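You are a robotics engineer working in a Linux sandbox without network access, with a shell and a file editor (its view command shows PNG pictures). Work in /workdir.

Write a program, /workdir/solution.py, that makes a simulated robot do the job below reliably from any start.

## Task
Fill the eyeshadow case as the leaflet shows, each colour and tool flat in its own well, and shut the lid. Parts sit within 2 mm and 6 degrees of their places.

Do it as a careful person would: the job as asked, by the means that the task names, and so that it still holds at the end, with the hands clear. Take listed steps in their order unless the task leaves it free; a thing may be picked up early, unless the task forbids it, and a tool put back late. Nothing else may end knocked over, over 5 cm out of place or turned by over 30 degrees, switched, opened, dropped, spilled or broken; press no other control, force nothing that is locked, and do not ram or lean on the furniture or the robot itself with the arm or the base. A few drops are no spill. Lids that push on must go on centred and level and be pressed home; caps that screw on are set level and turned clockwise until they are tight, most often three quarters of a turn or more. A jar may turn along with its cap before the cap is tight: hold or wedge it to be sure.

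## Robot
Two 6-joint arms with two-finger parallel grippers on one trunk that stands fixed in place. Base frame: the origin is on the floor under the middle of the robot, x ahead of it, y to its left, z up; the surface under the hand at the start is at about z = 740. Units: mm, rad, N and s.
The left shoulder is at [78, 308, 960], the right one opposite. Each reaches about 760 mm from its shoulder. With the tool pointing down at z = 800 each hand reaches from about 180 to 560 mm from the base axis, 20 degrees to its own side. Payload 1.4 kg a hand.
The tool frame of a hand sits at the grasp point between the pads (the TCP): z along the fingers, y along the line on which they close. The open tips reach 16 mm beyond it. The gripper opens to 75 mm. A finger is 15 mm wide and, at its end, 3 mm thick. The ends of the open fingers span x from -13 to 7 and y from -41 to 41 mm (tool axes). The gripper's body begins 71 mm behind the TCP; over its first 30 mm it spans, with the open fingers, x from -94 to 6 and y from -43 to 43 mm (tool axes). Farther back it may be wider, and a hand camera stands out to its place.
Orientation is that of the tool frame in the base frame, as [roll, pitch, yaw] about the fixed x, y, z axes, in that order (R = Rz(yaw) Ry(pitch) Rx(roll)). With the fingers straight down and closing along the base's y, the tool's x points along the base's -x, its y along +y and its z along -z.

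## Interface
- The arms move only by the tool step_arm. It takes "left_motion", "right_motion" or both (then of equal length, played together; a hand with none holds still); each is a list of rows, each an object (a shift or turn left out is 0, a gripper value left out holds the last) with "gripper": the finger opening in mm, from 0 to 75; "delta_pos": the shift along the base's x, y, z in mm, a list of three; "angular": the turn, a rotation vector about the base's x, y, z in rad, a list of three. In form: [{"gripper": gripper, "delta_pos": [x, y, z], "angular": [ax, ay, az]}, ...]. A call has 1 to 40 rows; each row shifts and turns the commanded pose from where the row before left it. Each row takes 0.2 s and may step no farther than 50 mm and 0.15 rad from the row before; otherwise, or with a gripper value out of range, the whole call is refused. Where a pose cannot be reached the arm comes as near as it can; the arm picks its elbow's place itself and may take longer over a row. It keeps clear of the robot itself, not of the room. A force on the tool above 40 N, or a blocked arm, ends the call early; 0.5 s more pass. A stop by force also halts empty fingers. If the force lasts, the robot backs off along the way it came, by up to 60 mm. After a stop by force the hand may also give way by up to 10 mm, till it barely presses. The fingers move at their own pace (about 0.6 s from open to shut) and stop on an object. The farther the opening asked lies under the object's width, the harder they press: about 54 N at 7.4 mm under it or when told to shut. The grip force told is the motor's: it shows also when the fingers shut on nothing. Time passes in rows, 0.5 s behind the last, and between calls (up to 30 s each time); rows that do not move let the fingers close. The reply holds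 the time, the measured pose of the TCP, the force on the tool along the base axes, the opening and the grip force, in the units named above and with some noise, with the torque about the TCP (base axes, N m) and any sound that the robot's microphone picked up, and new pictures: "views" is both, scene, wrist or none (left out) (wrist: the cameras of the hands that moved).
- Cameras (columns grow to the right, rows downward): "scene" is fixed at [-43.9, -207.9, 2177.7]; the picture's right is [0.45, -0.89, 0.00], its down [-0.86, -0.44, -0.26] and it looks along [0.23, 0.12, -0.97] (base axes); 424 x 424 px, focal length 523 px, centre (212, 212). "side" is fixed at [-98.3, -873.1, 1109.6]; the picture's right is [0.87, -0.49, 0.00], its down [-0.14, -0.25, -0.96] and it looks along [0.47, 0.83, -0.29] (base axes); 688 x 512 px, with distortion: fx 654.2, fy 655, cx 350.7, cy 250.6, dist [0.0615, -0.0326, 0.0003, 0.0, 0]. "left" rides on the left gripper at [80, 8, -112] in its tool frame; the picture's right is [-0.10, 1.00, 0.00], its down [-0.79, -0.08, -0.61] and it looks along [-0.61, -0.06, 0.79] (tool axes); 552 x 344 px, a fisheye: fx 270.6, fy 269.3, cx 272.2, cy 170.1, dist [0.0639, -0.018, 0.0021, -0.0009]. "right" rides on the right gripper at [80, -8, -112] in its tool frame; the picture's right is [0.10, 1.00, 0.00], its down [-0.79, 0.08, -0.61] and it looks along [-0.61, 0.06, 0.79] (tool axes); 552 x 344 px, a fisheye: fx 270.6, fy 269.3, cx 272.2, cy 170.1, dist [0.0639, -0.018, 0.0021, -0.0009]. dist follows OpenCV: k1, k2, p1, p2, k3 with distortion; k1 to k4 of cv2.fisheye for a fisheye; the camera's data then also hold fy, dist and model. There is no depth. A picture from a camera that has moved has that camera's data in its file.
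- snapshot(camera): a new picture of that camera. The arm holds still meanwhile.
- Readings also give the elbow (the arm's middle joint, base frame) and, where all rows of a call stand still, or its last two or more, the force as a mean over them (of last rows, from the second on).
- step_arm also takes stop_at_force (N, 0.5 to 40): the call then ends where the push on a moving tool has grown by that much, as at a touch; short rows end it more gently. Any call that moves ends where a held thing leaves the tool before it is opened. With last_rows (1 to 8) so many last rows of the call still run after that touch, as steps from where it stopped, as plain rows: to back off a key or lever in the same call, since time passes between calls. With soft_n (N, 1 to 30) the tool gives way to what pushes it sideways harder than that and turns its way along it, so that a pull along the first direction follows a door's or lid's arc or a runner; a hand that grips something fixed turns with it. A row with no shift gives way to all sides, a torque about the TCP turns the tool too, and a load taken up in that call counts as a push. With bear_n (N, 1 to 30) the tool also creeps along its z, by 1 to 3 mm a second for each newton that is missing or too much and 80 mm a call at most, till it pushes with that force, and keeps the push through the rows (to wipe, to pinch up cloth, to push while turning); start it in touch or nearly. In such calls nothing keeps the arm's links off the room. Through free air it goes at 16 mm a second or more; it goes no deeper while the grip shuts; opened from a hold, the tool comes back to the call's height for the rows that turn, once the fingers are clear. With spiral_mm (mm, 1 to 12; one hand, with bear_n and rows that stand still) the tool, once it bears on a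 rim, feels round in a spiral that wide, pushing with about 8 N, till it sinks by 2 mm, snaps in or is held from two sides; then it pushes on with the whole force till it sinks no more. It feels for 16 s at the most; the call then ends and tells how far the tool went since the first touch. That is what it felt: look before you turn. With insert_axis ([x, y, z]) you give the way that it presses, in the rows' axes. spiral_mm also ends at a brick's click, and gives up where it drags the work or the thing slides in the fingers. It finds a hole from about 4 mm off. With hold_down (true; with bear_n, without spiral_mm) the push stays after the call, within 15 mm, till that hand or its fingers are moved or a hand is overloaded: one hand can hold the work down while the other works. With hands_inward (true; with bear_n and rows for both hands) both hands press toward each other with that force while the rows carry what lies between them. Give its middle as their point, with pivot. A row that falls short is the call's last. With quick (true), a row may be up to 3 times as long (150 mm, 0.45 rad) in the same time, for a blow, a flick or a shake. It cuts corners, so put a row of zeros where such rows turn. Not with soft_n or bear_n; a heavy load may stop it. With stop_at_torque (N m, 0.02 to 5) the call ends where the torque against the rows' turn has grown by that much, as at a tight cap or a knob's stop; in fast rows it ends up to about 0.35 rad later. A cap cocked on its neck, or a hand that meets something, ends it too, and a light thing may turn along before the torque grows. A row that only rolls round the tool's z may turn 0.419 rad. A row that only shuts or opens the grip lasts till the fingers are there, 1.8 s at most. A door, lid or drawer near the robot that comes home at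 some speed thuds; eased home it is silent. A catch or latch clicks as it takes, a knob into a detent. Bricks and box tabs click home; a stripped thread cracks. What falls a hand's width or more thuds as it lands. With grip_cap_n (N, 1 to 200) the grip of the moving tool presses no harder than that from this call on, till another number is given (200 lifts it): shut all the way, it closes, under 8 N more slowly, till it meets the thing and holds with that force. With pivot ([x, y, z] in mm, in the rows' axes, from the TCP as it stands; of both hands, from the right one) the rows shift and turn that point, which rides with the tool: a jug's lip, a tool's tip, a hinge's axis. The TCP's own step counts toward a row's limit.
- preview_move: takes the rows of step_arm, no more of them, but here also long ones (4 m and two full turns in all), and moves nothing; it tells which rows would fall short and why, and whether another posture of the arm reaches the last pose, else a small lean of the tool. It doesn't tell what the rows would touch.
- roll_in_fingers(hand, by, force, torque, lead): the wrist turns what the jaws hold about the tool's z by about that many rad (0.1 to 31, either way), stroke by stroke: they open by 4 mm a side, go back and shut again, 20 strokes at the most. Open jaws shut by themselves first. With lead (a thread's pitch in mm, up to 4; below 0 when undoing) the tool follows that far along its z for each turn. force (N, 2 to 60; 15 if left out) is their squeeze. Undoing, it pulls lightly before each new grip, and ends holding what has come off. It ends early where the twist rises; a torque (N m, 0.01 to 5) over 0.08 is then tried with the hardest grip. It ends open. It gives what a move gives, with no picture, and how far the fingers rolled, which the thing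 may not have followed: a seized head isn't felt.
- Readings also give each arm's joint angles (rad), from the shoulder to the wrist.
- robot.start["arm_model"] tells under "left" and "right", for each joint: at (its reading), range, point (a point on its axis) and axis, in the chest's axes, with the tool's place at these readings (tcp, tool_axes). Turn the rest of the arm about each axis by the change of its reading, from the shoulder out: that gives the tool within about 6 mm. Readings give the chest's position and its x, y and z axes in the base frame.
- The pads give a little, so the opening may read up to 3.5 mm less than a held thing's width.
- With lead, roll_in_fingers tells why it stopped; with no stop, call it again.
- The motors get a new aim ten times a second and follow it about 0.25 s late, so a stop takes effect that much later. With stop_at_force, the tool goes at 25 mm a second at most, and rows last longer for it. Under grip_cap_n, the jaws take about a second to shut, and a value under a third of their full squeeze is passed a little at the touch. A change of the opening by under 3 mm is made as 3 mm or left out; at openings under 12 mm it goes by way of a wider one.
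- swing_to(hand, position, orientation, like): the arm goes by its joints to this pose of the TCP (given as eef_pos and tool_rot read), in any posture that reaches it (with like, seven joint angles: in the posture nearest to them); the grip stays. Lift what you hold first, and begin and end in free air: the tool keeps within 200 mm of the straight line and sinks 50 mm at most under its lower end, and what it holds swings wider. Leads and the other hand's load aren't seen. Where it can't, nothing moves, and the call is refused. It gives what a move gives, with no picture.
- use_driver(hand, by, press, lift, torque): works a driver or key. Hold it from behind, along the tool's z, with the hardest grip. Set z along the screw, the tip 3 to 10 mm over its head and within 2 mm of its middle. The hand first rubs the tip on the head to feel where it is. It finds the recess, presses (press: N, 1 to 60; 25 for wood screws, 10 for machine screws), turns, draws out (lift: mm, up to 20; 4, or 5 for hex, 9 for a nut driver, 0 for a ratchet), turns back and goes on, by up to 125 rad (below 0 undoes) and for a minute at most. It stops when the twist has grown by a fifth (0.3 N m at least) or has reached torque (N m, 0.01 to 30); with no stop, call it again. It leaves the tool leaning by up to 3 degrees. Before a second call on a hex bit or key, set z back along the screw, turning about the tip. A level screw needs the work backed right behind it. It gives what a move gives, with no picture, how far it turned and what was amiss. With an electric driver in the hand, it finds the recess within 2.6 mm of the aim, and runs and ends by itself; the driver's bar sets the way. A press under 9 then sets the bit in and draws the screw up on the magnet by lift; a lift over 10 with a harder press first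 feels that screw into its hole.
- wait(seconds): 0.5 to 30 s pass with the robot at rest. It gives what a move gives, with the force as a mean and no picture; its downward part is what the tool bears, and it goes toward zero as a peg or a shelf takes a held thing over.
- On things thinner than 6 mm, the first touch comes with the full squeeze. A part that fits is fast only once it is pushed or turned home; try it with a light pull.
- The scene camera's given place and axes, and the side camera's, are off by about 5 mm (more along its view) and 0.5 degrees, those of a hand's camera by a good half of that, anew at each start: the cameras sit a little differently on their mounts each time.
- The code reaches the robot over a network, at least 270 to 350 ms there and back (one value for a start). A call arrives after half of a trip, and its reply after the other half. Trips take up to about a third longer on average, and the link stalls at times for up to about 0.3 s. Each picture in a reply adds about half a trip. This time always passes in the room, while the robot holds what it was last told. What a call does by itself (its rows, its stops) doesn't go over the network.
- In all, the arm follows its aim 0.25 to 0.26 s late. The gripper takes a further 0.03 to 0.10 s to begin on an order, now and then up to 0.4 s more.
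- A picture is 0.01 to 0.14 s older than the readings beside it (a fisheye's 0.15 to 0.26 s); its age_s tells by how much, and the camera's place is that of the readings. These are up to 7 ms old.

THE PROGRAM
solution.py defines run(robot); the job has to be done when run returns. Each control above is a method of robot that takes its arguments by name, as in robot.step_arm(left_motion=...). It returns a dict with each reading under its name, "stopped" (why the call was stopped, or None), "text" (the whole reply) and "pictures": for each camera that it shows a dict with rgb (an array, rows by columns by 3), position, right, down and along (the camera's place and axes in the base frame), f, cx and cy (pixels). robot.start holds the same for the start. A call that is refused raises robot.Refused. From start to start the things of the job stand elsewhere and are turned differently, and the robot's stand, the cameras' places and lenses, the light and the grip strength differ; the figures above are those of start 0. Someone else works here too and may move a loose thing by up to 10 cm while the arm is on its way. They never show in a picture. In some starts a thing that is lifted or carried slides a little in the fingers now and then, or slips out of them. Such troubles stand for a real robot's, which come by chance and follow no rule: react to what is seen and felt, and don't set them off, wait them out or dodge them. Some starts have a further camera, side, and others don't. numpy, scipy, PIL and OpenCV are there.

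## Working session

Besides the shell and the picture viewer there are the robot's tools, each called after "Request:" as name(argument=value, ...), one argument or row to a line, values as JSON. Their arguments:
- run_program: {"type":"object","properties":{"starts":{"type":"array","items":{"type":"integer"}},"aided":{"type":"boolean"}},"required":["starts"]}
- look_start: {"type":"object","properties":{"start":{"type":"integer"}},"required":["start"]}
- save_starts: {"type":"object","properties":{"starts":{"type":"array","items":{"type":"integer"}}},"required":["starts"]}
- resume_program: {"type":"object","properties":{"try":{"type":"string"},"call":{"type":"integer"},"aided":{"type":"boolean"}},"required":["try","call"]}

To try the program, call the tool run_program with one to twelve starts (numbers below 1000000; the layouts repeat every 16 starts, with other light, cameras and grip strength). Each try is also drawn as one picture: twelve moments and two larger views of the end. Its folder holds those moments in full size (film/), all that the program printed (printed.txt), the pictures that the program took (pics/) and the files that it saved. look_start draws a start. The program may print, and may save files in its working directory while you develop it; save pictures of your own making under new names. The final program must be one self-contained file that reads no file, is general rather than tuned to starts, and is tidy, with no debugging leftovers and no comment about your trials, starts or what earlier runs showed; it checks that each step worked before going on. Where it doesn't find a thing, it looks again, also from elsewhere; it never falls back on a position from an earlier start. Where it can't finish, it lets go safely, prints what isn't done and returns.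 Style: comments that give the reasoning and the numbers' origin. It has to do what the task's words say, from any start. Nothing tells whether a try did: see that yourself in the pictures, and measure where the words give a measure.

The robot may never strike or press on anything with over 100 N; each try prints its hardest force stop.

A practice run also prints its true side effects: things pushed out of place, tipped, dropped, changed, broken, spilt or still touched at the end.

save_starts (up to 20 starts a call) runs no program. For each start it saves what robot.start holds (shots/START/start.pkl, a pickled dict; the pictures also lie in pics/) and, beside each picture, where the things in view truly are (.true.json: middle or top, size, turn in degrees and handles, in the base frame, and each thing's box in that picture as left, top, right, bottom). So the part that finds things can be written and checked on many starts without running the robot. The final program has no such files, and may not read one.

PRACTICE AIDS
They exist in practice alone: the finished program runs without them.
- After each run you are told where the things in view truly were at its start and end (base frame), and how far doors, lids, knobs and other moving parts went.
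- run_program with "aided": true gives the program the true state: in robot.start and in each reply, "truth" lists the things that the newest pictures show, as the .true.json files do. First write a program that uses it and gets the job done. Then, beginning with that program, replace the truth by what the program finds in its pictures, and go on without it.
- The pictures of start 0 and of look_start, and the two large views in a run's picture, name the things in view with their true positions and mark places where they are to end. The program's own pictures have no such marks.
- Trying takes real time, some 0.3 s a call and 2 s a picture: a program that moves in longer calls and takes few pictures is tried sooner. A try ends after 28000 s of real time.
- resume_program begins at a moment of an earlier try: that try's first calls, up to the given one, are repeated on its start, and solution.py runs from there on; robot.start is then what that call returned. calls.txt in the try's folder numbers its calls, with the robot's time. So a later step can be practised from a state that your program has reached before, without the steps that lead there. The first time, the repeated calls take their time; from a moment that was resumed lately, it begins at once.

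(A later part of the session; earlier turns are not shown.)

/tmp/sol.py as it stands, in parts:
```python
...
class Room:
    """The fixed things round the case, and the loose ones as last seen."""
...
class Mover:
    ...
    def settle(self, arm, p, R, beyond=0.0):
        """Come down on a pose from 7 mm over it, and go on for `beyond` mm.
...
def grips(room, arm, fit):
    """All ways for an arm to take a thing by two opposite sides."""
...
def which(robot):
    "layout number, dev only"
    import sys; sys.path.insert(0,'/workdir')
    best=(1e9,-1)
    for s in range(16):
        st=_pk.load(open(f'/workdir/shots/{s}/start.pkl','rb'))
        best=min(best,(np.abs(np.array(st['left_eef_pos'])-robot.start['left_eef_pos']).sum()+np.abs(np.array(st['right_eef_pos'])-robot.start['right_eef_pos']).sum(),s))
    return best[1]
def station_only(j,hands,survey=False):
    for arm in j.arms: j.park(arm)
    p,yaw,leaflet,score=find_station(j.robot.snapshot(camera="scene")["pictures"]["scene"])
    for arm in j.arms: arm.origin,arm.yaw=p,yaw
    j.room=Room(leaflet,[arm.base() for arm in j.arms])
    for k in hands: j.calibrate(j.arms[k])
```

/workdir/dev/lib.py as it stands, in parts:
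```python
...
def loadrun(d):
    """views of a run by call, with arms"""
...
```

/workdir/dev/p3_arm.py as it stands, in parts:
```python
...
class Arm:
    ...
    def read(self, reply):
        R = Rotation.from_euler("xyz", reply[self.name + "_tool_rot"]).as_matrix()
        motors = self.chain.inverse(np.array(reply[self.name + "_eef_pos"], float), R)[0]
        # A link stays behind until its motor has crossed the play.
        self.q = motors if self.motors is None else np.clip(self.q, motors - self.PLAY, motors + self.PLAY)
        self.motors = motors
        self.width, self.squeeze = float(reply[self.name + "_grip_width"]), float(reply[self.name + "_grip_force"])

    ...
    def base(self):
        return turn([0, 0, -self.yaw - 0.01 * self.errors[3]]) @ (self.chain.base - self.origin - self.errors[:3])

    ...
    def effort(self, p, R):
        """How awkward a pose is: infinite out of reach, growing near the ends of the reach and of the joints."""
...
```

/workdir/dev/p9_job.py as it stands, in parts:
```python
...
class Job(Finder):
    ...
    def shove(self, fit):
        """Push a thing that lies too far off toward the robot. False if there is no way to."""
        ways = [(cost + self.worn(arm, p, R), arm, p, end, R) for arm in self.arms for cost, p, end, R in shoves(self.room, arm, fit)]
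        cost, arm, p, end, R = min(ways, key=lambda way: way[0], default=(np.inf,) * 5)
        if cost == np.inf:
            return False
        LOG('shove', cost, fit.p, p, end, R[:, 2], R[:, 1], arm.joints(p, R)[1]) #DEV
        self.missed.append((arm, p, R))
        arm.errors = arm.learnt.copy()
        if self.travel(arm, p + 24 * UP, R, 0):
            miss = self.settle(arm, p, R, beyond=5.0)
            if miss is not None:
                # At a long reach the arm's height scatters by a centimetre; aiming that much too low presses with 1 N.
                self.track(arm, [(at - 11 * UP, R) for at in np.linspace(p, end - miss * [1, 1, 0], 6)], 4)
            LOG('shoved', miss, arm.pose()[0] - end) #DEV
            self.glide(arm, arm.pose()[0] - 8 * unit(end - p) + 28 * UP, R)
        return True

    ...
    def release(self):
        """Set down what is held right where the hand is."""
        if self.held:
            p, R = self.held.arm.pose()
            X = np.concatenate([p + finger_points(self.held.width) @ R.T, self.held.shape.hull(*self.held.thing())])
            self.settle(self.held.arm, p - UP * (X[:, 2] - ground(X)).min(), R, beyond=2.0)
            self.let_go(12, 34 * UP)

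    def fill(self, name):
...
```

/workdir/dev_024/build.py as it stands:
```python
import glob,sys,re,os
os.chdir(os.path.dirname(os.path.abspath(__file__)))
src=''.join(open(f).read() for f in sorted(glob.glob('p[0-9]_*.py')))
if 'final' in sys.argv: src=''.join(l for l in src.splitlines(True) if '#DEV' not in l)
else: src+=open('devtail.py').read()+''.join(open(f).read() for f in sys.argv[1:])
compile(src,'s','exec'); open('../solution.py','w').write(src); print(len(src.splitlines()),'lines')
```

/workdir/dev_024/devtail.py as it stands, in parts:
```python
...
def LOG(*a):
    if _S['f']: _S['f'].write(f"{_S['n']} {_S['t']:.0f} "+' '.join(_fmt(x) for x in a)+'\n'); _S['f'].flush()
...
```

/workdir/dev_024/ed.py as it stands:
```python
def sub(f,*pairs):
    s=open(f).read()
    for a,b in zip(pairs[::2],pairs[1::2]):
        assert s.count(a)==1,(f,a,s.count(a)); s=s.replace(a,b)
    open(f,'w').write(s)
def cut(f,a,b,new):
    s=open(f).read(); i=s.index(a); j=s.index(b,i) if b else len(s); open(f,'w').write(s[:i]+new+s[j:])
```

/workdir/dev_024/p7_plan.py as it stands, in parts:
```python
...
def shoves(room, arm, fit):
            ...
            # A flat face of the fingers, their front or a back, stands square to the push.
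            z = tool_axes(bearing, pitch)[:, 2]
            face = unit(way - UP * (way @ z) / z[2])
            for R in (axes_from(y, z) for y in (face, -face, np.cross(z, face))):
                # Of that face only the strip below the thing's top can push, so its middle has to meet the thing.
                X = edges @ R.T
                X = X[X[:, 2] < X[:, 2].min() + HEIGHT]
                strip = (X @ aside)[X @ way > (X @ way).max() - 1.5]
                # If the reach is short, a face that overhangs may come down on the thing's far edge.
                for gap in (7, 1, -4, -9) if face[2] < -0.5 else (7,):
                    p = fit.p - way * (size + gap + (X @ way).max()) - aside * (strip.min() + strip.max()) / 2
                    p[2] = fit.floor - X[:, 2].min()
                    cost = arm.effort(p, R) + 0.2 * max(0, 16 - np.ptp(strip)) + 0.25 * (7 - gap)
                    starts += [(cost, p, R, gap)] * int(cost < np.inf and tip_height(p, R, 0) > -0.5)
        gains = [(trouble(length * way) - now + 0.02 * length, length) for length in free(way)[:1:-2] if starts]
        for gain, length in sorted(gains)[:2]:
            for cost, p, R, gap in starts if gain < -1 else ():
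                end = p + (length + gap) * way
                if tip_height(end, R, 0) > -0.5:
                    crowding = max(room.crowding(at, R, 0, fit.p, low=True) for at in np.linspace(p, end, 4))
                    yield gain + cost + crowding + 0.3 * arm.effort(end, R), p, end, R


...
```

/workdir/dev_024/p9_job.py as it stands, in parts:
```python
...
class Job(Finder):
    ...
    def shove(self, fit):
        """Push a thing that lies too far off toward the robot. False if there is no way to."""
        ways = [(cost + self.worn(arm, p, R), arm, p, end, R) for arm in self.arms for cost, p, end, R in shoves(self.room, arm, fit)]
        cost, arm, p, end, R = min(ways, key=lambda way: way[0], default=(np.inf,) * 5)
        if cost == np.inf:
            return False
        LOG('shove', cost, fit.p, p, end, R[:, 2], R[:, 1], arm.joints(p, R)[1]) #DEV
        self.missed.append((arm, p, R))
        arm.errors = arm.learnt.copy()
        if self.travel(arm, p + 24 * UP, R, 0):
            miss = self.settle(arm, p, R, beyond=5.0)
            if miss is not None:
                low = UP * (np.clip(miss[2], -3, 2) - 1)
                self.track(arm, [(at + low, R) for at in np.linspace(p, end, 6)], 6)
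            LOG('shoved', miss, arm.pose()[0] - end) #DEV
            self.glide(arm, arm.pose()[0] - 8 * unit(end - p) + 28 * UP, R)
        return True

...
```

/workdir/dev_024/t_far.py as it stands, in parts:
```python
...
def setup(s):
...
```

Request:
resume_program(
  try="027_start10",
  call=91,
  aided=true,
)

```text
start 10: the program ran to its end; ended at 309 s after 8 calls; force stops 0; side effects: eye purple is still touched; picture: runs/028_start10/film.png
truly, at the start (base frame, mm): white eyeshadow pan middle [374.0, 237.0, 751.0], turned 88.0 degrees; yellow eyeshadow pan middle [691.0, 83.0, 756.0], turned -31.0 degrees; orange eyeshadow pan middle [370.0, 61.0, 753.0], turned -93.0 degrees; red eyeshadow pan middle [533.0, 239.0, 751.0], turned 92.0 degrees; pink eyeshadow pan middle [370.0, 189.0, 754.0], turned -90.0 degrees; purple eyeshadow pan middle [746.0, 201.0, 745.0], turned -125.0 degrees; green eyeshadow pan middle [510.0, 124.0, 756.0], turned -103.0 degrees; teal eyeshadow pan middle [562.0, 95.0, 756.0], turned 41.0 degrees; blue eyeshadow pan middle [460.0, 114.0, 756.0], turned 95.0 degrees; grey eyeshadow pan middle [620.0, 95.0, 756.0], turned -91.0 degrees; brown eyeshadow pan middle [453.0, 241.0, 750.0], turned 104.0 degrees; black eyeshadow pan middle [353.0, 111.0, 744.0], turned 82.0 degrees; deep pearl pan middle [464.0, -513.0, 744.0], turned 0.0 degrees; deep champagne pan middle [580.0, -432.0, 756.0], turned 168.0 degrees; deep rose pan middle [389.0, -381.0, 756.0], turned -101.0 degrees; deep bronze pan middle [517.0, -329.0, 756.0], turned 16.0 degrees
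truly, at the end (base frame, mm): white eyeshadow pan middle [374.0, 237.0, 751.0], turned 89.0 degrees; yellow eyeshadow pan middle [502.0, -47.0, 760.0], turned -34.0 degrees; orange eyeshadow pan middle [370.0, 61.0, 753.0], turned -93.0 degrees; red eyeshadow pan middle [533.0, 239.0, 751.0], turned 92.0 degrees; pink eyeshadow pan middle [370.0, 189.0, 754.0], turned -90.0 degrees; purple eyeshadow pan middle [745.0, 200.0, 744.0], turned -125.0 degrees; green eyeshadow pan middle [510.0, 124.0, 756.0], turned -103.0 degrees; teal eyeshadow pan middle [562.0, 95.0, 756.0], turned 41.0 degrees; blue eyeshadow pan middle [460.0, 114.0, 756.0], turned 95.0 degrees; grey eyeshadow pan middle [620.0, 95.0, 756.0], turned -91.0 degrees; brown eyeshadow pan middle [453.0, 241.0, 750.0], turned 104.0 degrees; black eyeshadow pan middle [353.0, 111.0, 744.0], turned 82.0 degrees; deep pearl pan middle [464.0, -513.0, 744.0], turned 0.0 degrees; deep champagne pan middle [580.0, -432.0, 756.0], turned 168.0 degrees; deep rose pan middle [389.0, -381.0, 756.0], turned -102.0 degrees; deep bronze pan middle [517.0, -329.0, 756.0], turned 16.0 degrees
start 301.8 [751.3, 189.8, 711.4] [-2.332, 0.061, -1.766] [0.087, 1.665, 0.0, 0.37, 0.295, 1.532, 1.452] [5.4, -1.1, -3.8] 0.0
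ft_grip_width: 0.0
left_grip_force: 40.8
left_joint angles: [0.087, 1.665, 0.0, 0.37, 0.295, 1.532, 1.452]
left_elbow: [341.9, 276.0, 935.1]
right_eef_pos: [229.6, -489.8, 930.3]
right_tool_rot: [-3.14, -0.002, 2.299]
right_contact_force: [0.1, -0.1, 0.6]
right_moment: [-0.03, 0.01, -0.03]
right_grip_width: 75.1
right_grip_force: 0.0
right_joint angles: [-0.841, 0.122, 0.0, 1.895, 1.127, 1.573, 0.002]
right_elbow: [94.9, -338.9, 1222.0]
left joints allow a turn about the tool's z of: [0.0, -0.524]
chest position: [0.1, 0.0, 960.1]
chest axes: [[1.0, 0.0, 0.0], [0.0, 1.0, 0.0], [0.0, 0.0, 1.0]]
snap None None None None None None
snap None None None None None None
snap None None None None None None
wait 305.1 [767.7, 188.4, 736.8] [-2.237, 0.068, -1.759] [0.087, 1.655, 0.0, 0.353, 0.229, 1.534, 1.456] [6.6, 0.0, -0.3] 0.0
wait 306.5 [767.7, 188.4, 736.8] [-2.237, 0.068, -1.759] [0.087, 1.655, 0.0, 0.354, 0.229, 1.534, 1.456] [5.6, 0.4, -0.1] 0.0
wait 307.9 [767.7, 188.3, 736.8] [-2.239, 0.068, -1.759] [0.087, 1.655, 0.0, 0.354, 0.229, 1.534, 1.456] [6.6, 0.2, -0.8] 0.0
snap None None None None None None
snap None None None None None None
```

```bash
cd /workdir/dev && cat t_far.py | head -30; cat lib.py | head -60
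```

```text
from lib import *
sys.path.insert(0,'..')
from tr import truth
class FakeRobot: pass
def setup(s):
    S=pickle.load(open(f'../shots/{s}/start.pkl','rb')); r=FakeRobot(); r.start=S; j=Job(r)
    p,yaw,leaf,sc=find_station(S['pictures']['scene'])
    for a in j.arms: a.origin,a.yaw=p,yaw
    j.room=Room(leaf,[a.base() for a in j.arms]); T=truth(s); F={}
    for n,t in T.items():
        n=n.replace(' eyeshadow pan','').replace('deep ','').replace(' pan',''); c=turn([0,0,-yaw])@(np.array(t['centre'])-p); c[2]+=.5
        if t['tilt']>3: continue
        f=Fit.__new__(Fit); f.shape=SHAPE[n]; f.R=turn([0,0,rad(t['yaw'])-yaw]); f.floor=BOARD_Z if c[2]>-10 else TABLE_Z; f.p=np.r_[c[:2],f.floor+9]; f.flat=True; f.name=n; f.tilt=0; F[n]=f
    return j,F
if __name__=='__main__':
  for s in range(16):
    j,F=setup(s)
    for n,f in F.items():
        a=min(j.arms,key=lambda a:np.linalg.norm((f.p-a.base())[:2])); r=np.linalg.norm((f.p-a.base())[:2])
        if r>615:
            c=min([g.cost for g in grips(j.room,a,f)],default=np.inf)
            print(s,n,f.p.round(),'r',round(r),'bearing',round(np.degrees(a.bearing(f.p))),'edge',round(float(outside(f.p,*BOARD))),'leaflet gap',round(float(j.room.fixed(f.p))),'grip',round(c,1))
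import glob,os,pickle,sys,time
HERE=os.path.dirname(os.path.abspath(__file__))
SRC=''.join(open(f).read() for f in sorted(glob.glob(HERE+'/p[0-9]_*.py')))
SRC+=open(HERE+'/devtail.py').read()
open('/tmp/sol.py','w').write(SRC)
exec(compile(SRC,'/tmp/sol.py','exec'))
from mont import mont
np.set_printoptions(suppress=True,precision=2,linewidth=220)
def gam(rgb,s=1,g=.65): return cv2.resize((255*(np.clip(rgb,0,255)/255)**g).astype('u1'),None,fx=s,fy=s,interpolation=cv2.INTER_CUBIC)
def dots(im,uv,s=1,c=(0,255,0),r=1):
    for q in np.reshape(uv,(-1,2)):
        if np.abs(q).max()<5000: cv2.circle(im,tuple(np.round((q+.5)*s-.5).astype(int).tolist()),r,c,-1)
    return im
def loadviews():
    O=pickle.load(open(HERE+'/views.pkl','rb')); out={}
    for k,(o,e,V) in O.items():
        out[k]=[]
        for d in V:
            v=View.__new__(View); v.__dict__.update(d); v.rgb=v.rgb.astype('f4'); v.grey=v.rgb.mean(2); out[k].append(v)
    return out
def ortho(V,z,x0,x1,y0,y1,res):
    X,Y=np.meshgrid(np.arange(x1,x0,-res),np.arange(y1,y0,-res),indexing='ij'); P=np.stack([X,Y,X*0+z],-1); im=np.zeros(P.shape,'f4'); best=np.full(X.shape,1e9)
    for v in V:
        uv=v.pixel(P); d=np.linalg.norm(P-v.p,axis=-1)**2/(v.p[2]-z); ok=v.shows(uv,8)&(d<best)&(np.linalg.norm(uv-v.c,axis=-1)<290); im[ok]=v.sample(v.rgb,uv)[ok]; best[ok]=d[ok]
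    return im
def grid(im,x1,y1,res,step=50,c=(255,0,0)):
    for x in range(int(x1//step*step),int(x1-im.shape[0]*res),-step):
        cv2.putText(im,str(x),(2,int((x1-x)/res)-2),0,.4,c)
        for y in range(int(y1//step*step),int(y1-im.shape[1]*res),-step): cv2.drawMarker(im,(int(round((y1-y)/res)),int(round((x1-x)/res))),c,0,7)
    for y in range(int(y1//step*step),int(y1-im.shape[1]*res),-step): cv2.putText(im,str(y),(int((y1-y)/res),12),0,.4,c)
    return im
def loadrun(d):
    """views of a run by call, with arms"""
    from PIL import Image
    d='/workdir/runs/'+d; r=pickle.load(open(d+'/rec.pkl','rb'))
    arms={h:Arm(h,r['start']) for h in HANDS}
    fs=sorted([f for f in os.listdir(d+'/pics') if f.endswith(('left.png','right.png')) and not f.startswith('000')],key=lambda f:int(f.split('_')[0]))
    if len(fs)!=len(r['views']):
        import json
        keep=[]; k=0
        for v in r['views']:
            while np.abs(np.array(json.load(open(d+'/pics/'+fs[k][:-3]+'json'))['position'])-v['meta']['position']).max()>1e-3: k+=1
            keep.append(fs[k]); k+=1
        fs=keep
    for a in arms.values(): a.origin,a.yaw=r['origin'],r['yaw']; a.learnt=r['learnt'].get(a.name,a.learnt); a.errors=a.learnt.copy()
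    idx={v['call']:(v,f) for v,f in zip(r['views'],fs)}
    def get(call,learnt=True):
        v,f=idx[call]; a=arms[v['hand']]; a.errors=a.learnt.copy() if learnt else v['errors'].copy()
        a.q=v['q']; a.width=v['width']; a.board=v['board']
        w=View(dict(v['meta'],rgb=np.array(Image.open(d+'/pics/'+f).convert('RGB')))); w.q,w.width,w.board,w.call=v['q'],v['width'],v['board'],call
        a.place(w); case.p,case.R=v.get('case',(np.zeros(3),np.eye(3))); return a,w
    return r,get,list(idx)
def well_dots():
    out=[]
    for n,w in WELL.items():
        if SHAPE[n].round: out+=[w*[1,1,0]+14.43*heading(a) for a in np.arange(24)*np.pi/12]
        else: out+=[w*[1,1,0]+[x,y,0] for x in (-14.85,14.85) for y in np.linspace(-25.5,25.5,9)]+[w*[1,1,0]+[x,y,0] for y in (-25.5,25.5) for x in np.linspace(-14.85,14.85,7)]
    return np.array(out)
```

```bash
cd /workdir/dev && python3 t_far.py; cat > /tmp/t.py <<'EOF'
from t_far import *
j,F=setup(10); f=F['purple']
for run in ('027_start106','027_start10','027_start58'):
    r,get,calls=loadrun(run); a,_=get(calls[-1]); j.room=Room(r['leaflet'],[a.base()]*1+[a.base()+[0,-600,0]])
    print(run,a.base())
    for y in (300,317,335,350,365):
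        row=[]
        for x in (225,232,236,240,245):
            f.p=np.array([x,y,-10.6]); g=min(grips(j.room,a,f),key=lambda g:g.cost,default=None)
            row.append('r%d %s'%(np.linalg.norm((f.p-a.base())[:2]),g and (g.kind[1],round(g.cost,1))))
        print(y,row)
EOF
python3 -c "exec(open('/tmp/t.py').read())"
```

```text
1 purple [310. 225. -11.] r 662 bearing -15 edge 92 leaflet gap 23 grip 7.9
2 yellow [314. 265. -11.] r 702 bearing -4 edge 95 leaflet gap 67 grip inf
9 yellow [293. 290. -11.] r 636 bearing -11 edge 74 leaflet gap 92 grip 1.6
10 yellow [193. 189.   1.] r 667 bearing -20 edge -26 leaflet gap 54 grip 2.4
10 purple [249. 307. -11.] r 693 bearing -9 edge 31 leaflet gap 48 grip inf
11 grey [297. 238. -11.] r 675 bearing -2 edge 78 leaflet gap 98 grip 6.2
13 purple [185. 177.   1.] r 624 bearing -27 edge -34 leaflet gap 42 grip 1.5
13 grey [286. 244. -11.] r 693 bearing -18 edge 68 leaflet gap 102 grip inf
027_start106 [-450.45  414.55  160.25]
300 ['r685 None', 'r691 None', 'r695 None', 'r699 None', 'r704 None']
317 ['r682 None', 'r689 None', 'r693 None', 'r697 None', 'r702 None']
335 ['r680 (47, np.float64(11.9))', 'r687 (47, np.float64(12.4))', 'r691 None', 'r695 None', 'r699 None']
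350 ['r678 (47, np.float64(12.7))', 'r685 (47, np.float64(12.1))', 'r689 (50, np.float64(11.0))', 'r693 (50, np.float64(9.7))', 'r698 None']
365 ['r677 (50, np.float64(10.0))', 'r684 (50, np.float64(7.9))', 'r688 (50, np.float64(6.5))', 'r692 (50, np.float64(5.3))', 'r697 (50, np.float64(6.3))']
027_start10 [-450.2   414.69  160.24]
300 ['r684 None', 'r691 None', 'r695 None', 'r699 None', 'r704 None']
317 ['r682 None', 'r689 None', 'r693 None', 'r697 None', 'r702 None']
335 ['r679 (47, np.float64(11.9))', 'r686 (47, np.float64(12.4))', 'r690 (50, np.float64(12.9))', 'r694 None', 'r699 None']
350 ['r678 (47, np.float64(12.6))', 'r685 (47, np.float64(12.0))', 'r689 (50, np.float64(11.0))', 'r693 (50, np.float64(9.7))', 'r698 None']
365 ['r677 (50, np.float64(10.0))', 'r684 (50, np.float64(7.9))', 'r687 (50, np.float64(6.5))', 'r691 (50, np.float64(5.2))', 'r696 (50, np.float64(6.3))']
027_start58 [-450.69  414.12  159.98]
300 ['r685 None', 'r692 None', 'r696 None', 'r700 None', 'r704 None']
317 ['r682 None', 'r689 None', 'r693 None', 'r697 None', 'r702 None']
335 ['r680 (47, np.float64(12.0))', 'r687 (47, np.float64(12.5))', 'r691 None', 'r695 None', 'r700 None']
350 ['r678 (47, np.float64(12.7))', 'r685 (47, np.float64(12.1))', 'r689 (50, np.float64(11.1))', 'r693 (50, np.float64(9.8))', 'r698 None']
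365 ['r677 (50, np.float64(10.0))', 'r684 (50, np.float64(8.0))', 'r688 (50, np.float64(6.6))', 'r692 (50, np.float64(5.3))', 'r697 (50, np.float64(6.4))']
```

```bash
cd /workdir/dev && cat > /tmp/e.py <<'EOF'
from ed import *
sub('p9_job.py','''            miss = self.settle(arm, p, R, beyond=5.0)
            if miss is not None:
''','''            if self.settle(arm, p, R, beyond=5.0) is not None:
''','np.linspace(p, end - miss * [1, 1, 0], 6)','np.linspace(p, end, 6)',"LOG('shoved', miss, ","LOG('shoved', ")
sub('p7_plan.py','''                # If the reach is short, a face that overhangs may come down on the thing's far edge.
                for gap in (7, 1, -4, -9) if face[2] < -0.5 else (7,):
''','''                # If the reach is short, a face that overhangs may come down on the thing's far edge. It then rides up
                # that edge, and only the rubber at its very tip takes the thing along.
                idle = (X @ way).max() - X[X[:, 2].argmin()] @ way + 3 if face[2] < -0.7 else 0
                for gap in (7, 1, -4, -9) if face[2] < -0.5 else (7,):
''','starts += [(cost, p, R, gap)]','starts += [(cost, p, R, gap, idle)]','for cost, p, R, gap in starts if','for cost, p, R, gap, idle in starts if',
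'arm.effort(end, R), p, end, R','arm.effort(end, R), p, end + idle * way, R')
EOF
python3 -c "exec(open('/tmp/e.py').read())"
cat > e_far.py <<'EOF'
CAP=520
def experiment(robot):
    j=Job(robot); station_only(j,[0]); arm=j.arms[0]; j.arms=[arm]
    n=which(robot); name={10:'purple',2:'yellow',13:'grey',1:'purple',11:'grey'}[n]
    def stop(fit,name): raise KeyboardInterrupt
    j.put_down=stop; j.insert=lambda name: stop(0,0)
    try: j.fill(name); LOG('DONE',name)
    except Stuck as why: LOG('FAILED',name,why); j.release()
EOF
python3 build.py e_far.py
```

```text
2365 lines
```

Request:
run_program(
  starts=[106,10,58,74,2,13],
  aided=true,
)

```text
start 106: the program ran to its end; ended at 134 s after 37 calls; force stops 0; side effects: none; picture: runs/029_start106/film.png
truly, at the start (base frame, mm): white eyeshadow pan middle [374.0, 237.0, 751.0], turned 88.0 degrees; yellow eyeshadow pan middle [691.0, 83.0, 756.0], turned -31.0 degrees; orange eyeshadow pan middle [370.0, 61.0, 753.0], turned -93.0 degrees; red eyeshadow pan middle [533.0, 239.0, 751.0], turned 92.0 degrees; pink eyeshadow pan middle [370.0, 189.0, 754.0], turned -90.0 degrees; purple eyeshadow pan middle [746.0, 201.0, 745.0], turned -125.0 degrees; green eyeshadow pan middle [510.0, 124.0, 756.0], turned -103.0 degrees; teal eyeshadow pan middle [562.0, 95.0, 756.0], turned 41.0 degrees; blue eyeshadow pan middle [460.0, 114.0, 756.0], turned 95.0 degrees; grey eyeshadow pan middle [620.0, 95.0, 756.0], turned -91.0 degrees; brown eyeshadow pan middle [453.0, 241.0, 750.0], turned 104.0 degrees; black eyeshadow pan middle [353.0, 111.0, 744.0], turned 82.0 degrees; deep pearl pan middle [464.0, -513.0, 744.0], turned 0.0 degrees; deep champagne pan middle [580.0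, -432.0, 756.0], turned 168.0 degrees; deep rose pan middle [389.0, -381.0, 756.0], turned -101.0 degrees; deep bronze pan middle [517.0, -329.0, 756.0], turned 16.0 degrees
truly, at the end (base frame, mm): white eyeshadow pan middle [374.0, 237.0, 751.0], turned 88.0 degrees; yellow eyeshadow pan middle [691.0, 83.0, 756.0], turned -31.0 degrees; orange eyeshadow pan middle [370.0, 61.0, 753.0], turned -93.0 degrees; red eyeshadow pan middle [533.0, 239.0, 751.0], turned 92.0 degrees; pink eyeshadow pan middle [370.0, 189.0, 754.0], turned -90.0 degrees; purple eyeshadow pan middle [746.0, 201.0, 745.0], turned -125.0 degrees; green eyeshadow pan middle [510.0, 124.0, 756.0], turned -103.0 degrees; teal eyeshadow pan middle [562.0, 95.0, 756.0], turned 41.0 degrees; blue eyeshadow pan middle [460.0, 114.0, 756.0], turned 95.0 degrees; grey eyeshadow pan middle [620.0, 95.0, 756.0], turned -91.0 degrees; brown eyeshadow pan middle [453.0, 241.0, 750.0], turned 104.0 degrees; black eyeshadow pan middle [353.0, 111.0, 744.0], turned 82.0 degrees; deep pearl pan middle [464.0, -513.0, 744.0], turned 0.0 degrees; deep champagne pan middle [580.0, -432.0, 756.0], turned 168.0 degrees; deep rose pan middle [389.0, -381.0, 756.0], turned -101.0 degrees; deep bronze pan middle [517.0, -329.0, 756.0], turned 16.0 degrees

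start 10: the program ran to its end; ended at 274 s after 71 calls; force stops 0; side effects: none; picture: runs/029_start10/film.png
truly, at the start (base frame, mm): white eyeshadow pan middle [374.0, 237.0, 751.0], turned 88.0 degrees; yellow eyeshadow pan middle [691.0, 83.0, 756.0], turned -31.0 degrees; orange eyeshadow pan middle [370.0, 61.0, 753.0], turned -93.0 degrees; red eyeshadow pan middle [533.0, 239.0, 751.0], turned 92.0 degrees; pink eyeshadow pan middle [370.0, 189.0, 754.0], turned -90.0 degrees; purple eyeshadow pan middle [746.0, 201.0, 745.0], turned -125.0 degrees; green eyeshadow pan middle [510.0, 124.0, 756.0], turned -103.0 degrees; teal eyeshadow pan middle [562.0, 95.0, 756.0], turned 41.0 degrees; blue eyeshadow pan middle [460.0, 114.0, 756.0], turned 95.0 degrees; grey eyeshadow pan middle [620.0, 95.0, 756.0], turned -91.0 degrees; brown eyeshadow pan middle [453.0, 241.0, 750.0], turned 104.0 degrees; black eyeshadow pan middle [353.0, 111.0, 744.0], turned 82.0 degrees; deep pearl pan middle [464.0, -513.0, 744.0], turned 0.0 degrees; deep champagne pan middle [580.0, -432.0, 756.0], turned 168.0 degrees; deep rose pan middle [389.0, -381.0, 756.0], turned -101.0 degrees; deep bronze pan middle [517.0, -329.0, 756.0], turned 16.0 degrees
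truly, at the end (base frame, mm): white eyeshadow pan middle [374.0, 237.0, 751.0], turned 88.0 degrees; yellow eyeshadow pan middle [691.0, 83.0, 756.0], turned -31.0 degrees; orange eyeshadow pan middle [370.0, 61.0, 753.0], turned -93.0 degrees; red eyeshadow pan middle [533.0, 239.0, 751.0], turned 92.0 degrees; pink eyeshadow pan middle [370.0, 189.0, 754.0], turned -90.0 degrees; purple eyeshadow pan middle [761.0, 221.0, 745.0], turned -145.0 degrees; green eyeshadow pan middle [510.0, 124.0, 756.0], turned -103.0 degrees; teal eyeshadow pan middle [562.0, 95.0, 756.0], turned 41.0 degrees; blue eyeshadow pan middle [460.0, 114.0, 756.0], turned 95.0 degrees; grey eyeshadow pan middle [620.0, 95.0, 756.0], turned -91.0 degrees; brown eyeshadow pan middle [453.0, 241.0, 750.0], turned 104.0 degrees; black eyeshadow pan middle [353.0, 111.0, 744.0], turned 82.0 degrees; deep pearl pan middle [464.0, -513.0, 744.0], turned 0.0 degrees; deep champagne pan middle [580.0, -432.0, 756.0], turned 168.0 degrees; deep rose pan middle [389.0, -381.0, 756.0], turned -102.0 degrees; deep bronze pan middle [517.0, -329.0, 756.0], turned 16.0 degrees

start 58: the program ran to its end; ended at 361 s after 93 calls; force stops 0; side effects: eye purple is still touched; picture: runs/029_start58/film.png
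truly, at the start (base frame, mm): white eyeshadow pan middle [374.0, 237.0, 751.0], turned 88.0 degrees; yellow eyeshadow pan middle [691.0, 83.0, 756.0], turned -31.0 degrees; orange eyeshadow pan middle [370.0, 61.0, 753.0], turned -93.0 degrees; red eyeshadow pan middle [533.0, 239.0, 751.0], turned 92.0 degrees; pink eyeshadow pan middle [370.0, 189.0, 754.0], turned -90.0 degrees; purple eyeshadow pan middle [746.0, 201.0, 745.0], turned -125.0 degrees; green eyeshadow pan middle [510.0, 124.0, 756.0], turned -103.0 degrees; teal eyeshadow pan middle [562.0, 95.0, 756.0], turned 41.0 degrees; blue eyeshadow pan middle [460.0, 114.0, 756.0], turned 95.0 degrees; grey eyeshadow pan middle [620.0, 95.0, 756.0], turned -91.0 degrees; brown eyeshadow pan middle [453.0, 241.0, 750.0], turned 104.0 degrees; black eyeshadow pan middle [353.0, 111.0, 744.0], turned 82.0 degrees; deep pearl pan middle [464.0, -513.0, 744.0], turned 0.0 degrees; deep champagne pan middle [580.0, -432.0, 756.0], turned 168.0 degrees; deep rose pan middle [389.0, -381.0, 756.0], turned -101.0 degrees; deep bronze pan middle [517.0, -329.0, 756.0], turned 16.0 degrees
truly, at the end (base frame, mm): white eyeshadow pan middle [374.0, 237.0, 751.0], turned 88.0 degrees; yellow eyeshadow pan middle [691.0, 83.0, 756.0], turned -31.0 degrees; orange eyeshadow pan middle [370.0, 61.0, 753.0], turned -93.0 degrees; red eyeshadow pan middle [533.0, 239.0, 751.0], turned 92.0 degrees; pink eyeshadow pan middle [370.0, 189.0, 754.0], turned -90.0 degrees; purple eyeshadow pan middle [647.0, 281.0, 765.0], turned -147.0 degrees; green eyeshadow pan middle [510.0, 124.0, 756.0], turned -103.0 degrees; teal eyeshadow pan middle [574.0, 177.0, 756.0], turned 53.0 degrees; blue eyeshadow pan middle [460.0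, 114.0, 756.0], turned 95.0 degrees; grey eyeshadow pan middle [620.0, 95.0, 756.0], turned -91.0 degrees; brown eyeshadow pan middle [453.0, 241.0, 750.0], turned 104.0 degrees; black eyeshadow pan middle [353.0, 111.0, 744.0], turned 82.0 degrees; deep pearl pan middle [464.0, -513.0, 744.0], turned 0.0 degrees; deep champagne pan middle [580.0, -432.0, 756.0], turned 168.0 degrees; deep rose pan middle [389.0, -381.0, 756.0], turned -101.0 degrees; deep bronze pan middle [517.0, -329.0, 756.0], turned 16.0 degrees
cap

start 74: the program ran to its end; ended at 91 s after 28 calls; force stops 0; side effects: none; picture: runs/029_start74/film.png
truly, at the start (base frame, mm): white eyeshadow pan middle [374.0, 237.0, 751.0], turned 88.0 degrees; yellow eyeshadow pan middle [691.0, 83.0, 756.0], turned -31.0 degrees; orange eyeshadow pan middle [370.0, 61.0, 753.0], turned -93.0 degrees; red eyeshadow pan middle [533.0, 239.0, 751.0], turned 92.0 degrees; pink eyeshadow pan middle [370.0, 189.0, 754.0], turned -90.0 degrees; purple eyeshadow pan middle [746.0, 201.0, 745.0], turned -125.0 degrees; green eyeshadow pan middle [510.0, 124.0, 756.0], turned -103.0 degrees; teal eyeshadow pan middle [562.0, 95.0, 756.0], turned 41.0 degrees; blue eyeshadow pan middle [460.0, 114.0, 756.0], turned 95.0 degrees; grey eyeshadow pan middle [620.0, 95.0, 756.0], turned -91.0 degrees; brown eyeshadow pan middle [453.0, 241.0, 750.0], turned 104.0 degrees; black eyeshadow pan middle [353.0, 111.0, 744.0], turned 82.0 degrees; deep pearl pan middle [464.0, -513.0, 744.0], turned 0.0 degrees; deep champagne pan middle [580.0, -432.0, 756.0], turned 168.0 degrees; deep rose pan middle [389.0, -381.0, 756.0], turned -101.0 degrees; deep bronze pan middle [517.0, -329.0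, 756.0], turned 16.0 degrees
truly, at the end (base frame, mm): white eyeshadow pan middle [374.0, 237.0, 751.0], turned 88.0 degrees; yellow eyeshadow pan middle [691.0, 83.0, 756.0], turned -31.0 degrees; orange eyeshadow pan middle [370.0, 61.0, 753.0], turned -93.0 degrees; red eyeshadow pan middle [533.0, 239.0, 751.0], turned 92.0 degrees; pink eyeshadow pan middle [370.0, 189.0, 754.0], turned -90.0 degrees; purple eyeshadow pan middle [746.0, 201.0, 745.0], turned -125.0 degrees; green eyeshadow pan middle [510.0, 124.0, 756.0], turned -103.0 degrees; teal eyeshadow pan middle [562.0, 95.0, 756.0], turned 41.0 degrees; blue eyeshadow pan middle [460.0, 114.0, 756.0], turned 95.0 degrees; grey eyeshadow pan middle [620.0, 95.0, 756.0], turned -91.0 degrees; brown eyeshadow pan middle [453.0, 241.0, 750.0], turned 104.0 degrees; black eyeshadow pan middle [353.0, 111.0, 744.0], turned 82.0 degrees; deep pearl pan middle [464.0, -513.0, 744.0], turned 0.0 degrees; deep champagne pan middle [580.0, -432.0, 756.0], turned 168.0 degrees; deep rose pan middle [389.0, -381.0, 756.0], turned -101.0 degrees; deep bronze pan middle [517.0, -329.0, 756.0], turned 16.0 degrees
Traceback (most recent call last):
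  File "solution.py", line 2338, in run
    try: (globals().get('experiment') or _run)(_Rec(robot))
         ~~~~~~~~~~~~~~~~~~~~~~~~~~~~~~~~~~~~~^^^^^^^^^^^^^
  File "solution.py", line 2361, in experiment
    n=which(robot); name={10:'purple',2:'yellow',13:'grey',1:'purple',11:'grey'}[n]
                         ~~~~~~~~~~~~~~~~~~~~~~~~~~~~~~~~~~~~~~~~~~~~~~~~~~~~~~~^^^
KeyError: 14

start 2: the program ran to its end; ended at 219 s after 60 calls; force stops 0; side effects: eye yellow is still touched; picture: runs/029_start2/film.png
truly, at the start (base frame, mm): white eyeshadow pan middle [603.0, 341.0, 750.0], turned 63.0 degrees; yellow eyeshadow pan middle [759.0, 239.0, 745.0], turned 172.0 degrees; orange eyeshadow pan middle [505.0, 337.0, 752.0], turned -97.0 degrees; red eyeshadow pan middle [348.0, 259.0, 756.0], turned -107.0 degrees; pink eyeshadow pan middle [520.0, 173.0, 756.0], turned 110.0 degrees; purple eyeshadow pan middle [641.0, 157.0, 756.0], turned -179.0 degrees; green eyeshadow pan middle [324.0, 166.0, 752.0], turned 165.0 degrees; teal eyeshadow pan middle [513.0, 239.0, 756.0], turned 62.0 degrees; blue eyeshadow pan middle [439.0, 329.0, 756.0], turned -113.0 degrees; grey eyeshadow pan middle [628.0, 209.0, 756.0], turned 43.0 degrees; brown eyeshadow pan middle [406.0, 270.0, 756.0], turned -134.0 degrees; black eyeshadow pan middle [459.0, 232.0, 756.0], turned -122.0 degrees; deep pearl pan middle [482.0, -278.0, 756.0], turned 173.0 degrees; deep champagne pan middle [490.0, -331.0, 756.0], turned -11.0 degrees; deep rose pan middle [407.0, -279.0, 756.0], turned 72.0 degrees; deep bronze pan middle [321.0, -23.0, 753.0], turned -180.0 degrees
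truly, at the end (base frame, mm): white eyeshadow pan middle [603.0, 341.0, 750.0], turned 63.0 degrees; yellow eyeshadow pan middle [673.0, 244.0, 763.0], turned 171.0 degrees; orange eyeshadow pan middle [505.0, 337.0, 752.0], turned -97.0 degrees; red eyeshadow pan middle [348.0, 259.0, 756.0], turned -107.0 degrees; pink eyeshadow pan middle [520.0, 173.0, 756.0], turned 110.0 degrees; purple eyeshadow pan middle [641.0, 157.0, 756.0], turned -179.0 degrees; green eyeshadow pan middle [324.0, 166.0, 752.0], turned 165.0 degrees; teal eyeshadow pan middle [513.0, 239.0, 756.0], turned 62.0 degrees; blue eyeshadow pan middle [439.0, 329.0, 756.0], turned -113.0 degrees; grey eyeshadow pan middle [628.0, 209.0, 756.0], turned 43.0 degrees; brown eyeshadow pan middle [406.0, 270.0, 756.0], turned -134.0 degrees; black eyeshadow pan middle [459.0, 232.0, 756.0], turned -122.0 degrees; deep pearl pan middle [482.0, -278.0, 756.0], turned 173.0 degrees; deep champagne pan middle [490.0, -331.0, 756.0], turned -11.0 degrees; deep rose pan middle [407.0, -279.0, 756.0], turned 72.0 degrees; deep bronze pan middle [321.0, -23.0, 753.0], turned -180.0 degrees
cap

start 13: the program ran to its end; ended at 521 s after 170 calls; force stops 0; side effects: none; picture: runs/029_start13/film.png
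truly, at the start (base frame, mm): white eyeshadow pan middle [459.0, 24.0, 756.0], turned -85.0 degrees; yellow eyeshadow pan middle [627.0, 141.0, 756.0], turned -108.0 degrees; orange eyeshadow pan middle [346.0, 148.0, 756.0], turned -131.0 degrees; red eyeshadow pan middle [493.0, 151.0, 756.0], turned 13.0 degrees; pink eyeshadow pan middle [402.0, 85.0, 756.0], turned -147.0 degrees; purple eyeshadow pan middle [621.0, 27.0, 756.0], turned 82.0 degrees; green eyeshadow pan middle [518.0, 76.0, 756.0], turned 112.0 degrees; teal eyeshadow pan middle [402.0, 155.0, 756.0], turned -52.0 degrees; blue eyeshadow pan middle [549.0, 188.0, 751.0], turned -178.0 degrees; grey eyeshadow pan middle [722.0, 95.0, 745.0], turned 52.0 degrees; brown eyeshadow pan middle [407.0, 38.0, 756.0], turned -89.0 degrees; black eyeshadow pan middle [347.0, 65.0, 756.0], turned -102.0 degrees; deep pearl pan middle [427.0, -441.0, 756.0], turned -161.0 degrees; deep champagne pan middle [389.0, -504.0, 755.0], turned 168.0 degrees; deep rose pan middle [331.0, -437.0, 756.0], turned 2.0 degrees; deep bronze pan middle [469.0, -339.0, 756.0], turned -135.0 degrees
truly, at the end (base frame, mm): white eyeshadow pan middle [459.0, 24.0, 756.0], turned -85.0 degrees; yellow eyeshadow pan middle [627.0, 142.0, 756.0], turned -108.0 degrees; orange eyeshadow pan middle [346.0, 148.0, 756.0], turned -131.0 degrees; red eyeshadow pan middle [493.0, 151.0, 756.0], turned 13.0 degrees; pink eyeshadow pan middle [402.0, 85.0, 756.0], turned -147.0 degrees; purple eyeshadow pan middle [621.0, 27.0, 756.0], turned 82.0 degrees; green eyeshadow pan middle [518.0, 76.0, 756.0], turned 112.0 degrees; teal eyeshadow pan middle [402.0, 155.0, 756.0], turned -52.0 degrees; blue eyeshadow pan middle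 [549.0, 188.0, 751.0], turned -178.0 degrees; grey eyeshadow pan middle [673.0, 110.0, 745.0], turned 53.0 degrees; brown eyeshadow pan middle [407.0, 38.0, 756.0], turned -89.0 degrees; black eyeshadow pan middle [347.0, 65.0, 756.0], turned -102.0 degrees; deep pearl pan middle [427.0, -441.0, 756.0], turned -161.0 degrees; deep champagne pan middle [389.0, -504.0, 755.0], turned 168.0 degrees; deep rose pan middle [331.0, -437.0, 756.0], turned 2.0 degrees; deep bronze pan middle [469.0, -339.0, 756.0], turned -135.0 degrees
cap
```

```bash
cd /workdir; for s in 106 10 58 2; do echo == $s; awk '/found/{f=1} f' runs/029_start$s/log.txt | grep -v "note\|not still\|trim\|plan purple inf" | cut -c1-170 | head -24; done; echo == 13;  awk '/found/{f=1} f' runs/029_start13/log.txt | grep -v "note\|not still\|trim\|  settle" | cut -c1-150 | head -90
```

```text
== 106
31 96 found purple [252.43 315.36 -10.62] [-0. -0.  1.] -19.60 True 2.09
31 96 shove 12.39 [252.43 315.36 -10.62] [260.13 308.51  -7.07] [230.37 312.7   -7.07] [ 0.79 -0.11 -0.6 ] [-0.6   0.08 -0.8 ] 3.84
33 114   settle [ 2.71 -1.37  2.51] [ -2.41 -24.44  55.95 -25.74  -0.91  -4.7 ] [  3.  10.  21. -13.   8.   4.] [ 0.  1. -1.  0.  0.  0.]
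34 122 shoved [ 8.3  -3.66  3.71]
37 134 found purple [256.6  313.   -10.58] [-0. -0.  1.] -19.60 True 2.22
37 134 FAILED purple no hand can take the purple
37 134 END cpu 42.28
== 10
37 126 found purple [253.45 314.74 -10.61] [0. 0. 1.] -19.60 True 2.08
37 126 shove 13.35 [253.45 314.74 -10.61] [261.15 307.88  -7.07] [231.39 312.09  -7.07] [ 0.79 -0.11 -0.6 ] [-0.6   0.08 -0.8 ] 2.56
39 142   settle [ 4.81 -2.31  1.14] [ -5.03 -37.04  61.14   2.06  -5.44  -2.97] [ 3.  6. 15. 22.  7.  3.] [ 0.  1. -1.  0.  0.  0.]
40 150 shoved [ 8.18 -3.03  3.73]
46 164 found purple [255.53 313.02 -10.58] [-0. -0.  1.] -19.60 True 1.94
46 164 shove 17.04 [255.53 313.02 -10.58] [266.6  317.95  -7.5 ] [234.76 322.51  -7.5 ] [ 0.81 -0.12 -0.57] [ 0.57 -0.08  0.82] 2.66
48 179   settle [ 0.79 -2.14  2.88] [-4.23  0.72  6.35 -3.07 -5.61 -0.19] [  3.  39. -29.  11.   6.   7.] [ 0.  1. -1.  1.  0.  0.]
49 187 shoved [ 8.39 -1.68  4.16]
52 196 found purple [249.79 315.9  -10.61] [ 0. -0.  1.] -19.60 True 2.31
52 196 shove -0.00 [249.79 315.9  -10.61] [250.19 290.74  -5.29] [235.07 376.42  -5.29] [ 0.81 -0.11 -0.57] [0.56 0.42 0.71] 2.81
54 211   settle [ 0.13  0.02 -5.  ] [ -2.1  -37.16  57.32 -22.5   -9.51  -2.76] [  2.  -1.  28. -11.   2.   6.] [ 0.  1. -1.  0.  0.  0.]
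55 219 shoved [  4.61 -10.34  -3.91]
71 274 found purple [268.85 334.55 -10.61] [ 0. -0.  1.] -19.60 True 1.79
71 274 FAILED purple no hand can take the purple
71 274 END cpu 74.93
== 58
31 93 found purple [252.78 316.25 -10.64] [0. 0. 1.] -19.60 True 2.23
31 93 shove 12.38 [252.78 316.25 -10.64] [260.48 309.41  -7.07] [230.72 313.58  -7.07] [ 0.79 -0.11 -0.6 ] [-0.6   0.08 -0.8 ] 4.00
33 111   settle [ 5.06 -1.02  4.18] [ -0.93 -23.88  43.58   9.39   4.26   0.98] [ 4.  8.  7. 21. 12.  7.] [ 0.  1. -1.  0.  0.  0.]
34 118 shoved [ 7.45 -3.76  3.54]
37 130 found purple [256.33 312.83 -10.58] [ 0. -0.  1.] -19.60 True 2.04
37 130 shove 17.13 [256.33 312.83 -10.58] [267.41 317.75  -7.5 ] [235.58 322.35  -7.5 ] [ 0.81 -0.12 -0.57] [ 0.57 -0.08  0.82] 2.35
39 144   settle [ 0.81 -4.05 -5.6 ] [ -5.88 -60.9  104.3  -45.11  -1.71  -0.74] [  4. -26.  63. -32.   9.   5.] [ 0.  1. -1.  1.  0.  0.]
40 151 shoved [ 8.02 -3.52  3.95]
44 161 found purple [251.86 314.92 -10.62] [-0. -0.  1.] -19.60 True 1.53
44 161 shove 14.75 [251.86 314.92 -10.62] [259.55 308.06  -7.07] [229.79 312.3   -7.07] [ 0.79 -0.11 -0.6 ] [-0.6   0.08 -0.8 ] 4.72
46 176   settle [ 1.4  -4.26  3.1 ] [-6.08 -3.57 17.24 -9.47 -0.17  3.31] [ 3. 24. -6. -7. 10.  9.] [ 0.  1. -1.  0.  0.  0.]
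47 183 shoved [ 8.31 -3.62  3.75]
50 195 found purple [255.17 313.39 -10.61] [ 0. -0.  1.] -19.60 True 2.06
50 195 shove 18.39 [255.17 313.39 -10.61] [266.24 318.31  -7.5 ] [234.41 322.89  -7.5 ] [ 0.81 -0.12 -0.57] [ 0.57 -0.08  0.82] 3.56
52 210   settle [ 2.65 -1.71  2.37] [ -2.85 -23.91  51.24 -17.22  -3.43  -3.02] [ 3.  9. 19. -8.  7.  4.] [ 0.  1. -1.  0.  0.  0.]
53 218 shoved [ 8.01 -1.13  3.44]
61 238 found purple [240.57 314.8  -10.56] [-0.  0.  1.] -19.60 True 1.66
61 238 shove -4.34 [240.57 314.8  -10.56] [240.26 289.51  -4.99] [225.52 375.26  -4.99] [ 0.79 -0.11 -0.6 ] [0.59 0.39 0.7 ] 8.24
63 250   settle [ 0.65 -3.38 -1.91] [ -5.01 -13.99  21.55  -8.83  -0.73   3.3 ] [  4.  14.   2. -23.  10.   8.] [ 0.  1. -1. -1.  0.  0.]
64 258 shoved [ 4.85 -4.29 -4.04]
71 276 found purple [238.79 389.22 -10.62] [ 0. -0.  1.] -19.60 True 1.64
71 276 plan purple 22.83 (left (0 50) 4.84) False
71 276 plan purple 22.83 (left (0 50) 4.84) False
71 276 shove -1.72 [238.79 389.22 -10.62] [266.45 380.99  -8.16] [166.05 384.74  -8.16] [ 0.85 -0.03 -0.53] [-0.53  0.02 -0.85] 14.22
== 2
39 135 found yellow [320.08 249.71 -10.61] [ 0. -0.  1.] -19.60 True 2.47
39 135 plan yellow inf None False
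39 135 plan yellow inf None False
39 135 shove -9.56 [320.08 249.71 -10.61] [343.35 242.25  -6.66] [248.86 250.79  -6.66] [ 0.77 -0.07 -0.63] [-0.63  0.06 -0.78] 4.67
42 164   settle [ 1.8  -2.54 -0.02] [ -3.92 -13.86  22.93  -1.5   -1.06  -1.45] [ 6. 19. -7.  8. 10.  9.] [ 0.  1. -1.  0.  0.  0.]
44 178 shoved [ 6.16 -1.   -2.52]
52 198 found yellow [243.02 255.99 -10.63] [0. 0. 1.] -19.60 True 2.43
52 198 plan yellow 8.48 (left (0 38) 1.25) False
52 198 plan yellow 8.33 (left (0 38) 1.25) False
54 205 sight [243.02 255.99 -10.63] [-2.4   0.31 -0.01] [-0.    0.12  0.  ] 1.00 -0.79
56 212   settle [ 1.8  -1.31 -2.21] [ -2.04 -12.07  14.34  -1.08   0.16  -0.76] [  3.  17.  -1. -23.  12.  11.] [ 0.  1. -0. -1.  0.  0.]
56 212 touch [ 1.68 -1.46 -2.21]
56 212 sight [240.62 256.3  -10.63] [ 1.23 -0.15 -0.  ] [-0.05  0.1   0.  ] 1.00 -0.69
57 213 blind
57 213 round it [ 0.56 -1.26 -0.1 ]
58 216 closed 25.40 35.50
59 216 not felt False
60 219 CAP
60 219 END cpu 65.52
== 13
31 94 found grey [280.1  256.84 -10.54] [0. 0. 1.] -19.60 True 2.67
31 94 plan grey inf None False
31 94 plan grey inf None False
31 94 shove -3.05 [280.1  256.84 -10.54] [290.84 248.    -6.66] [229.72 266.54  -6.66] [ 0.74 -0.23 -0.63] [-0.6   0.18 -0.78] 3.29
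35 130 shoved [ 5.82 -3.   -2.49]
53 177 found grey [212.4  279.39   1.36] [0. 0. 1.] -7.60 True 3.32
53 177 plan grey 12.20 (left (0 43) 1.63) False
53 177 plan grey 12.11 (left (0 43) 1.63) False
55 182 sight [212.4  279.39   1.36] [-1.5   2.38 -0.01] [0.07 0.22 0.  ] 0.77 -1.26
57 189 touch [ 1.83 -1.92 -4.6 ]
57 189 sight [210.91 281.77   1.36] [ 4.22 -1.55 -0.  ] [ 0.07  0.1  -0.01] 0.81 -1.12
58 190 blind
58 190 round it [-2.18 -1.04  0.06]
59 193 round it [-0.24 -1.4   0.05]
60 195 closed 21.40 0.00
60 195 NOT HELD 21.40
67 213 found grey [211.44 292.74   1.33] [0. 0. 1.] -7.60 True 3.35
67 213 plan grey 12.20 (left (0 38) 1.76) False
67 213 plan grey 12.06 (left (0 38) 1.76) False
69 218 gone None
82 267 found grey [221.84 275.97   0.66] [-0. -0.  1.] -7.60 True 3.76
82 267 plan grey 13.20 (left (0 50) 2.30) False
82 267 plan grey 13.12 (left (0 50) 2.30) False
84 274 blind
86 281 touch [ 2.73 -1.32 -3.76]
86 281 blind
87 282 blind
87 282 round it [ 2.64  1.02 -0.4 ]
88 285 round it [1.41 0.12 1.99]
89 287 closed 21.40 0.10
89 287 NOT HELD 21.40
108 341 found grey [211.08 295.11   1.03] [0.   0.01 1.  ] -7.60 True 2.95
108 341 plan grey 12.78 (left (0 43) 2.19) False
108 341 plan grey 12.44 (left (0 43) 1.96) False
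110 349 sight [211.08 295.11   1.03] [ 4.93 -4.2  -0.  ] [0.09 0.08 0.  ] 0.88 -1.21
112 356 touch [ 1.21 -1.08 -4.51]
112 356 sight [216.01 290.9    1.02] [ 3.13 -3.31 -0.  ] [-0.02  0.03  0.  ] 0.83 -0.96
113 358 blind
113 358 round it [-2.94  0.2  -0.1 ]
114 361 round it [2.41 1.43 3.81]
115 364 round it [1.38 0.78 2.24]
116 367 round it [-2.74 -2.   -1.59]
117 370 round it [-0.36 -0.75 -1.41]
118 372 closed 21.40 0.00
118 372 NOT HELD 21.40
155 482 found grey [214.73 271.54   1.39] [0. 0. 1.] -7.60 True 2.43
155 482 plan grey 13.28 (left (0 47) 2.51) False
155 482 plan grey 12.82 (left (0 47) 2.18) False
157 487 sight [214.73 271.54   1.39] [-5.75 -0.99 -0.01] [-0.    0.37  0.02] 0.77 -1.44
159 494 touch [ 0.15 -3.82 -4.76]
159 494 sight [208.98 270.55   1.38] [ 4.54  0.89 -0.  ] [ 0.09  0.27 -0.  ] 0.90 -1.18
160 495 blind
160 495 round it [-5.31 -3.63  0.01]
161 498 round it [ 1.54 -1.91  2.73]
162 501 round it [-0.92 -0.13  0.97]
163 503 closed 21.40 0.10
163 503 NOT HELD 21.40
167 511 found grey [205.05 280.5    1.34] [0.01 0.   1.  ] -7.60 True 3.97
167 511 plan grey 12.51 (left (0 43) 1.95) False
167 511 plan grey 12.37 (left (0 43) 1.91) False
169 515 gone None
170 521 CAP
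170 521 END cpu 65.00
```

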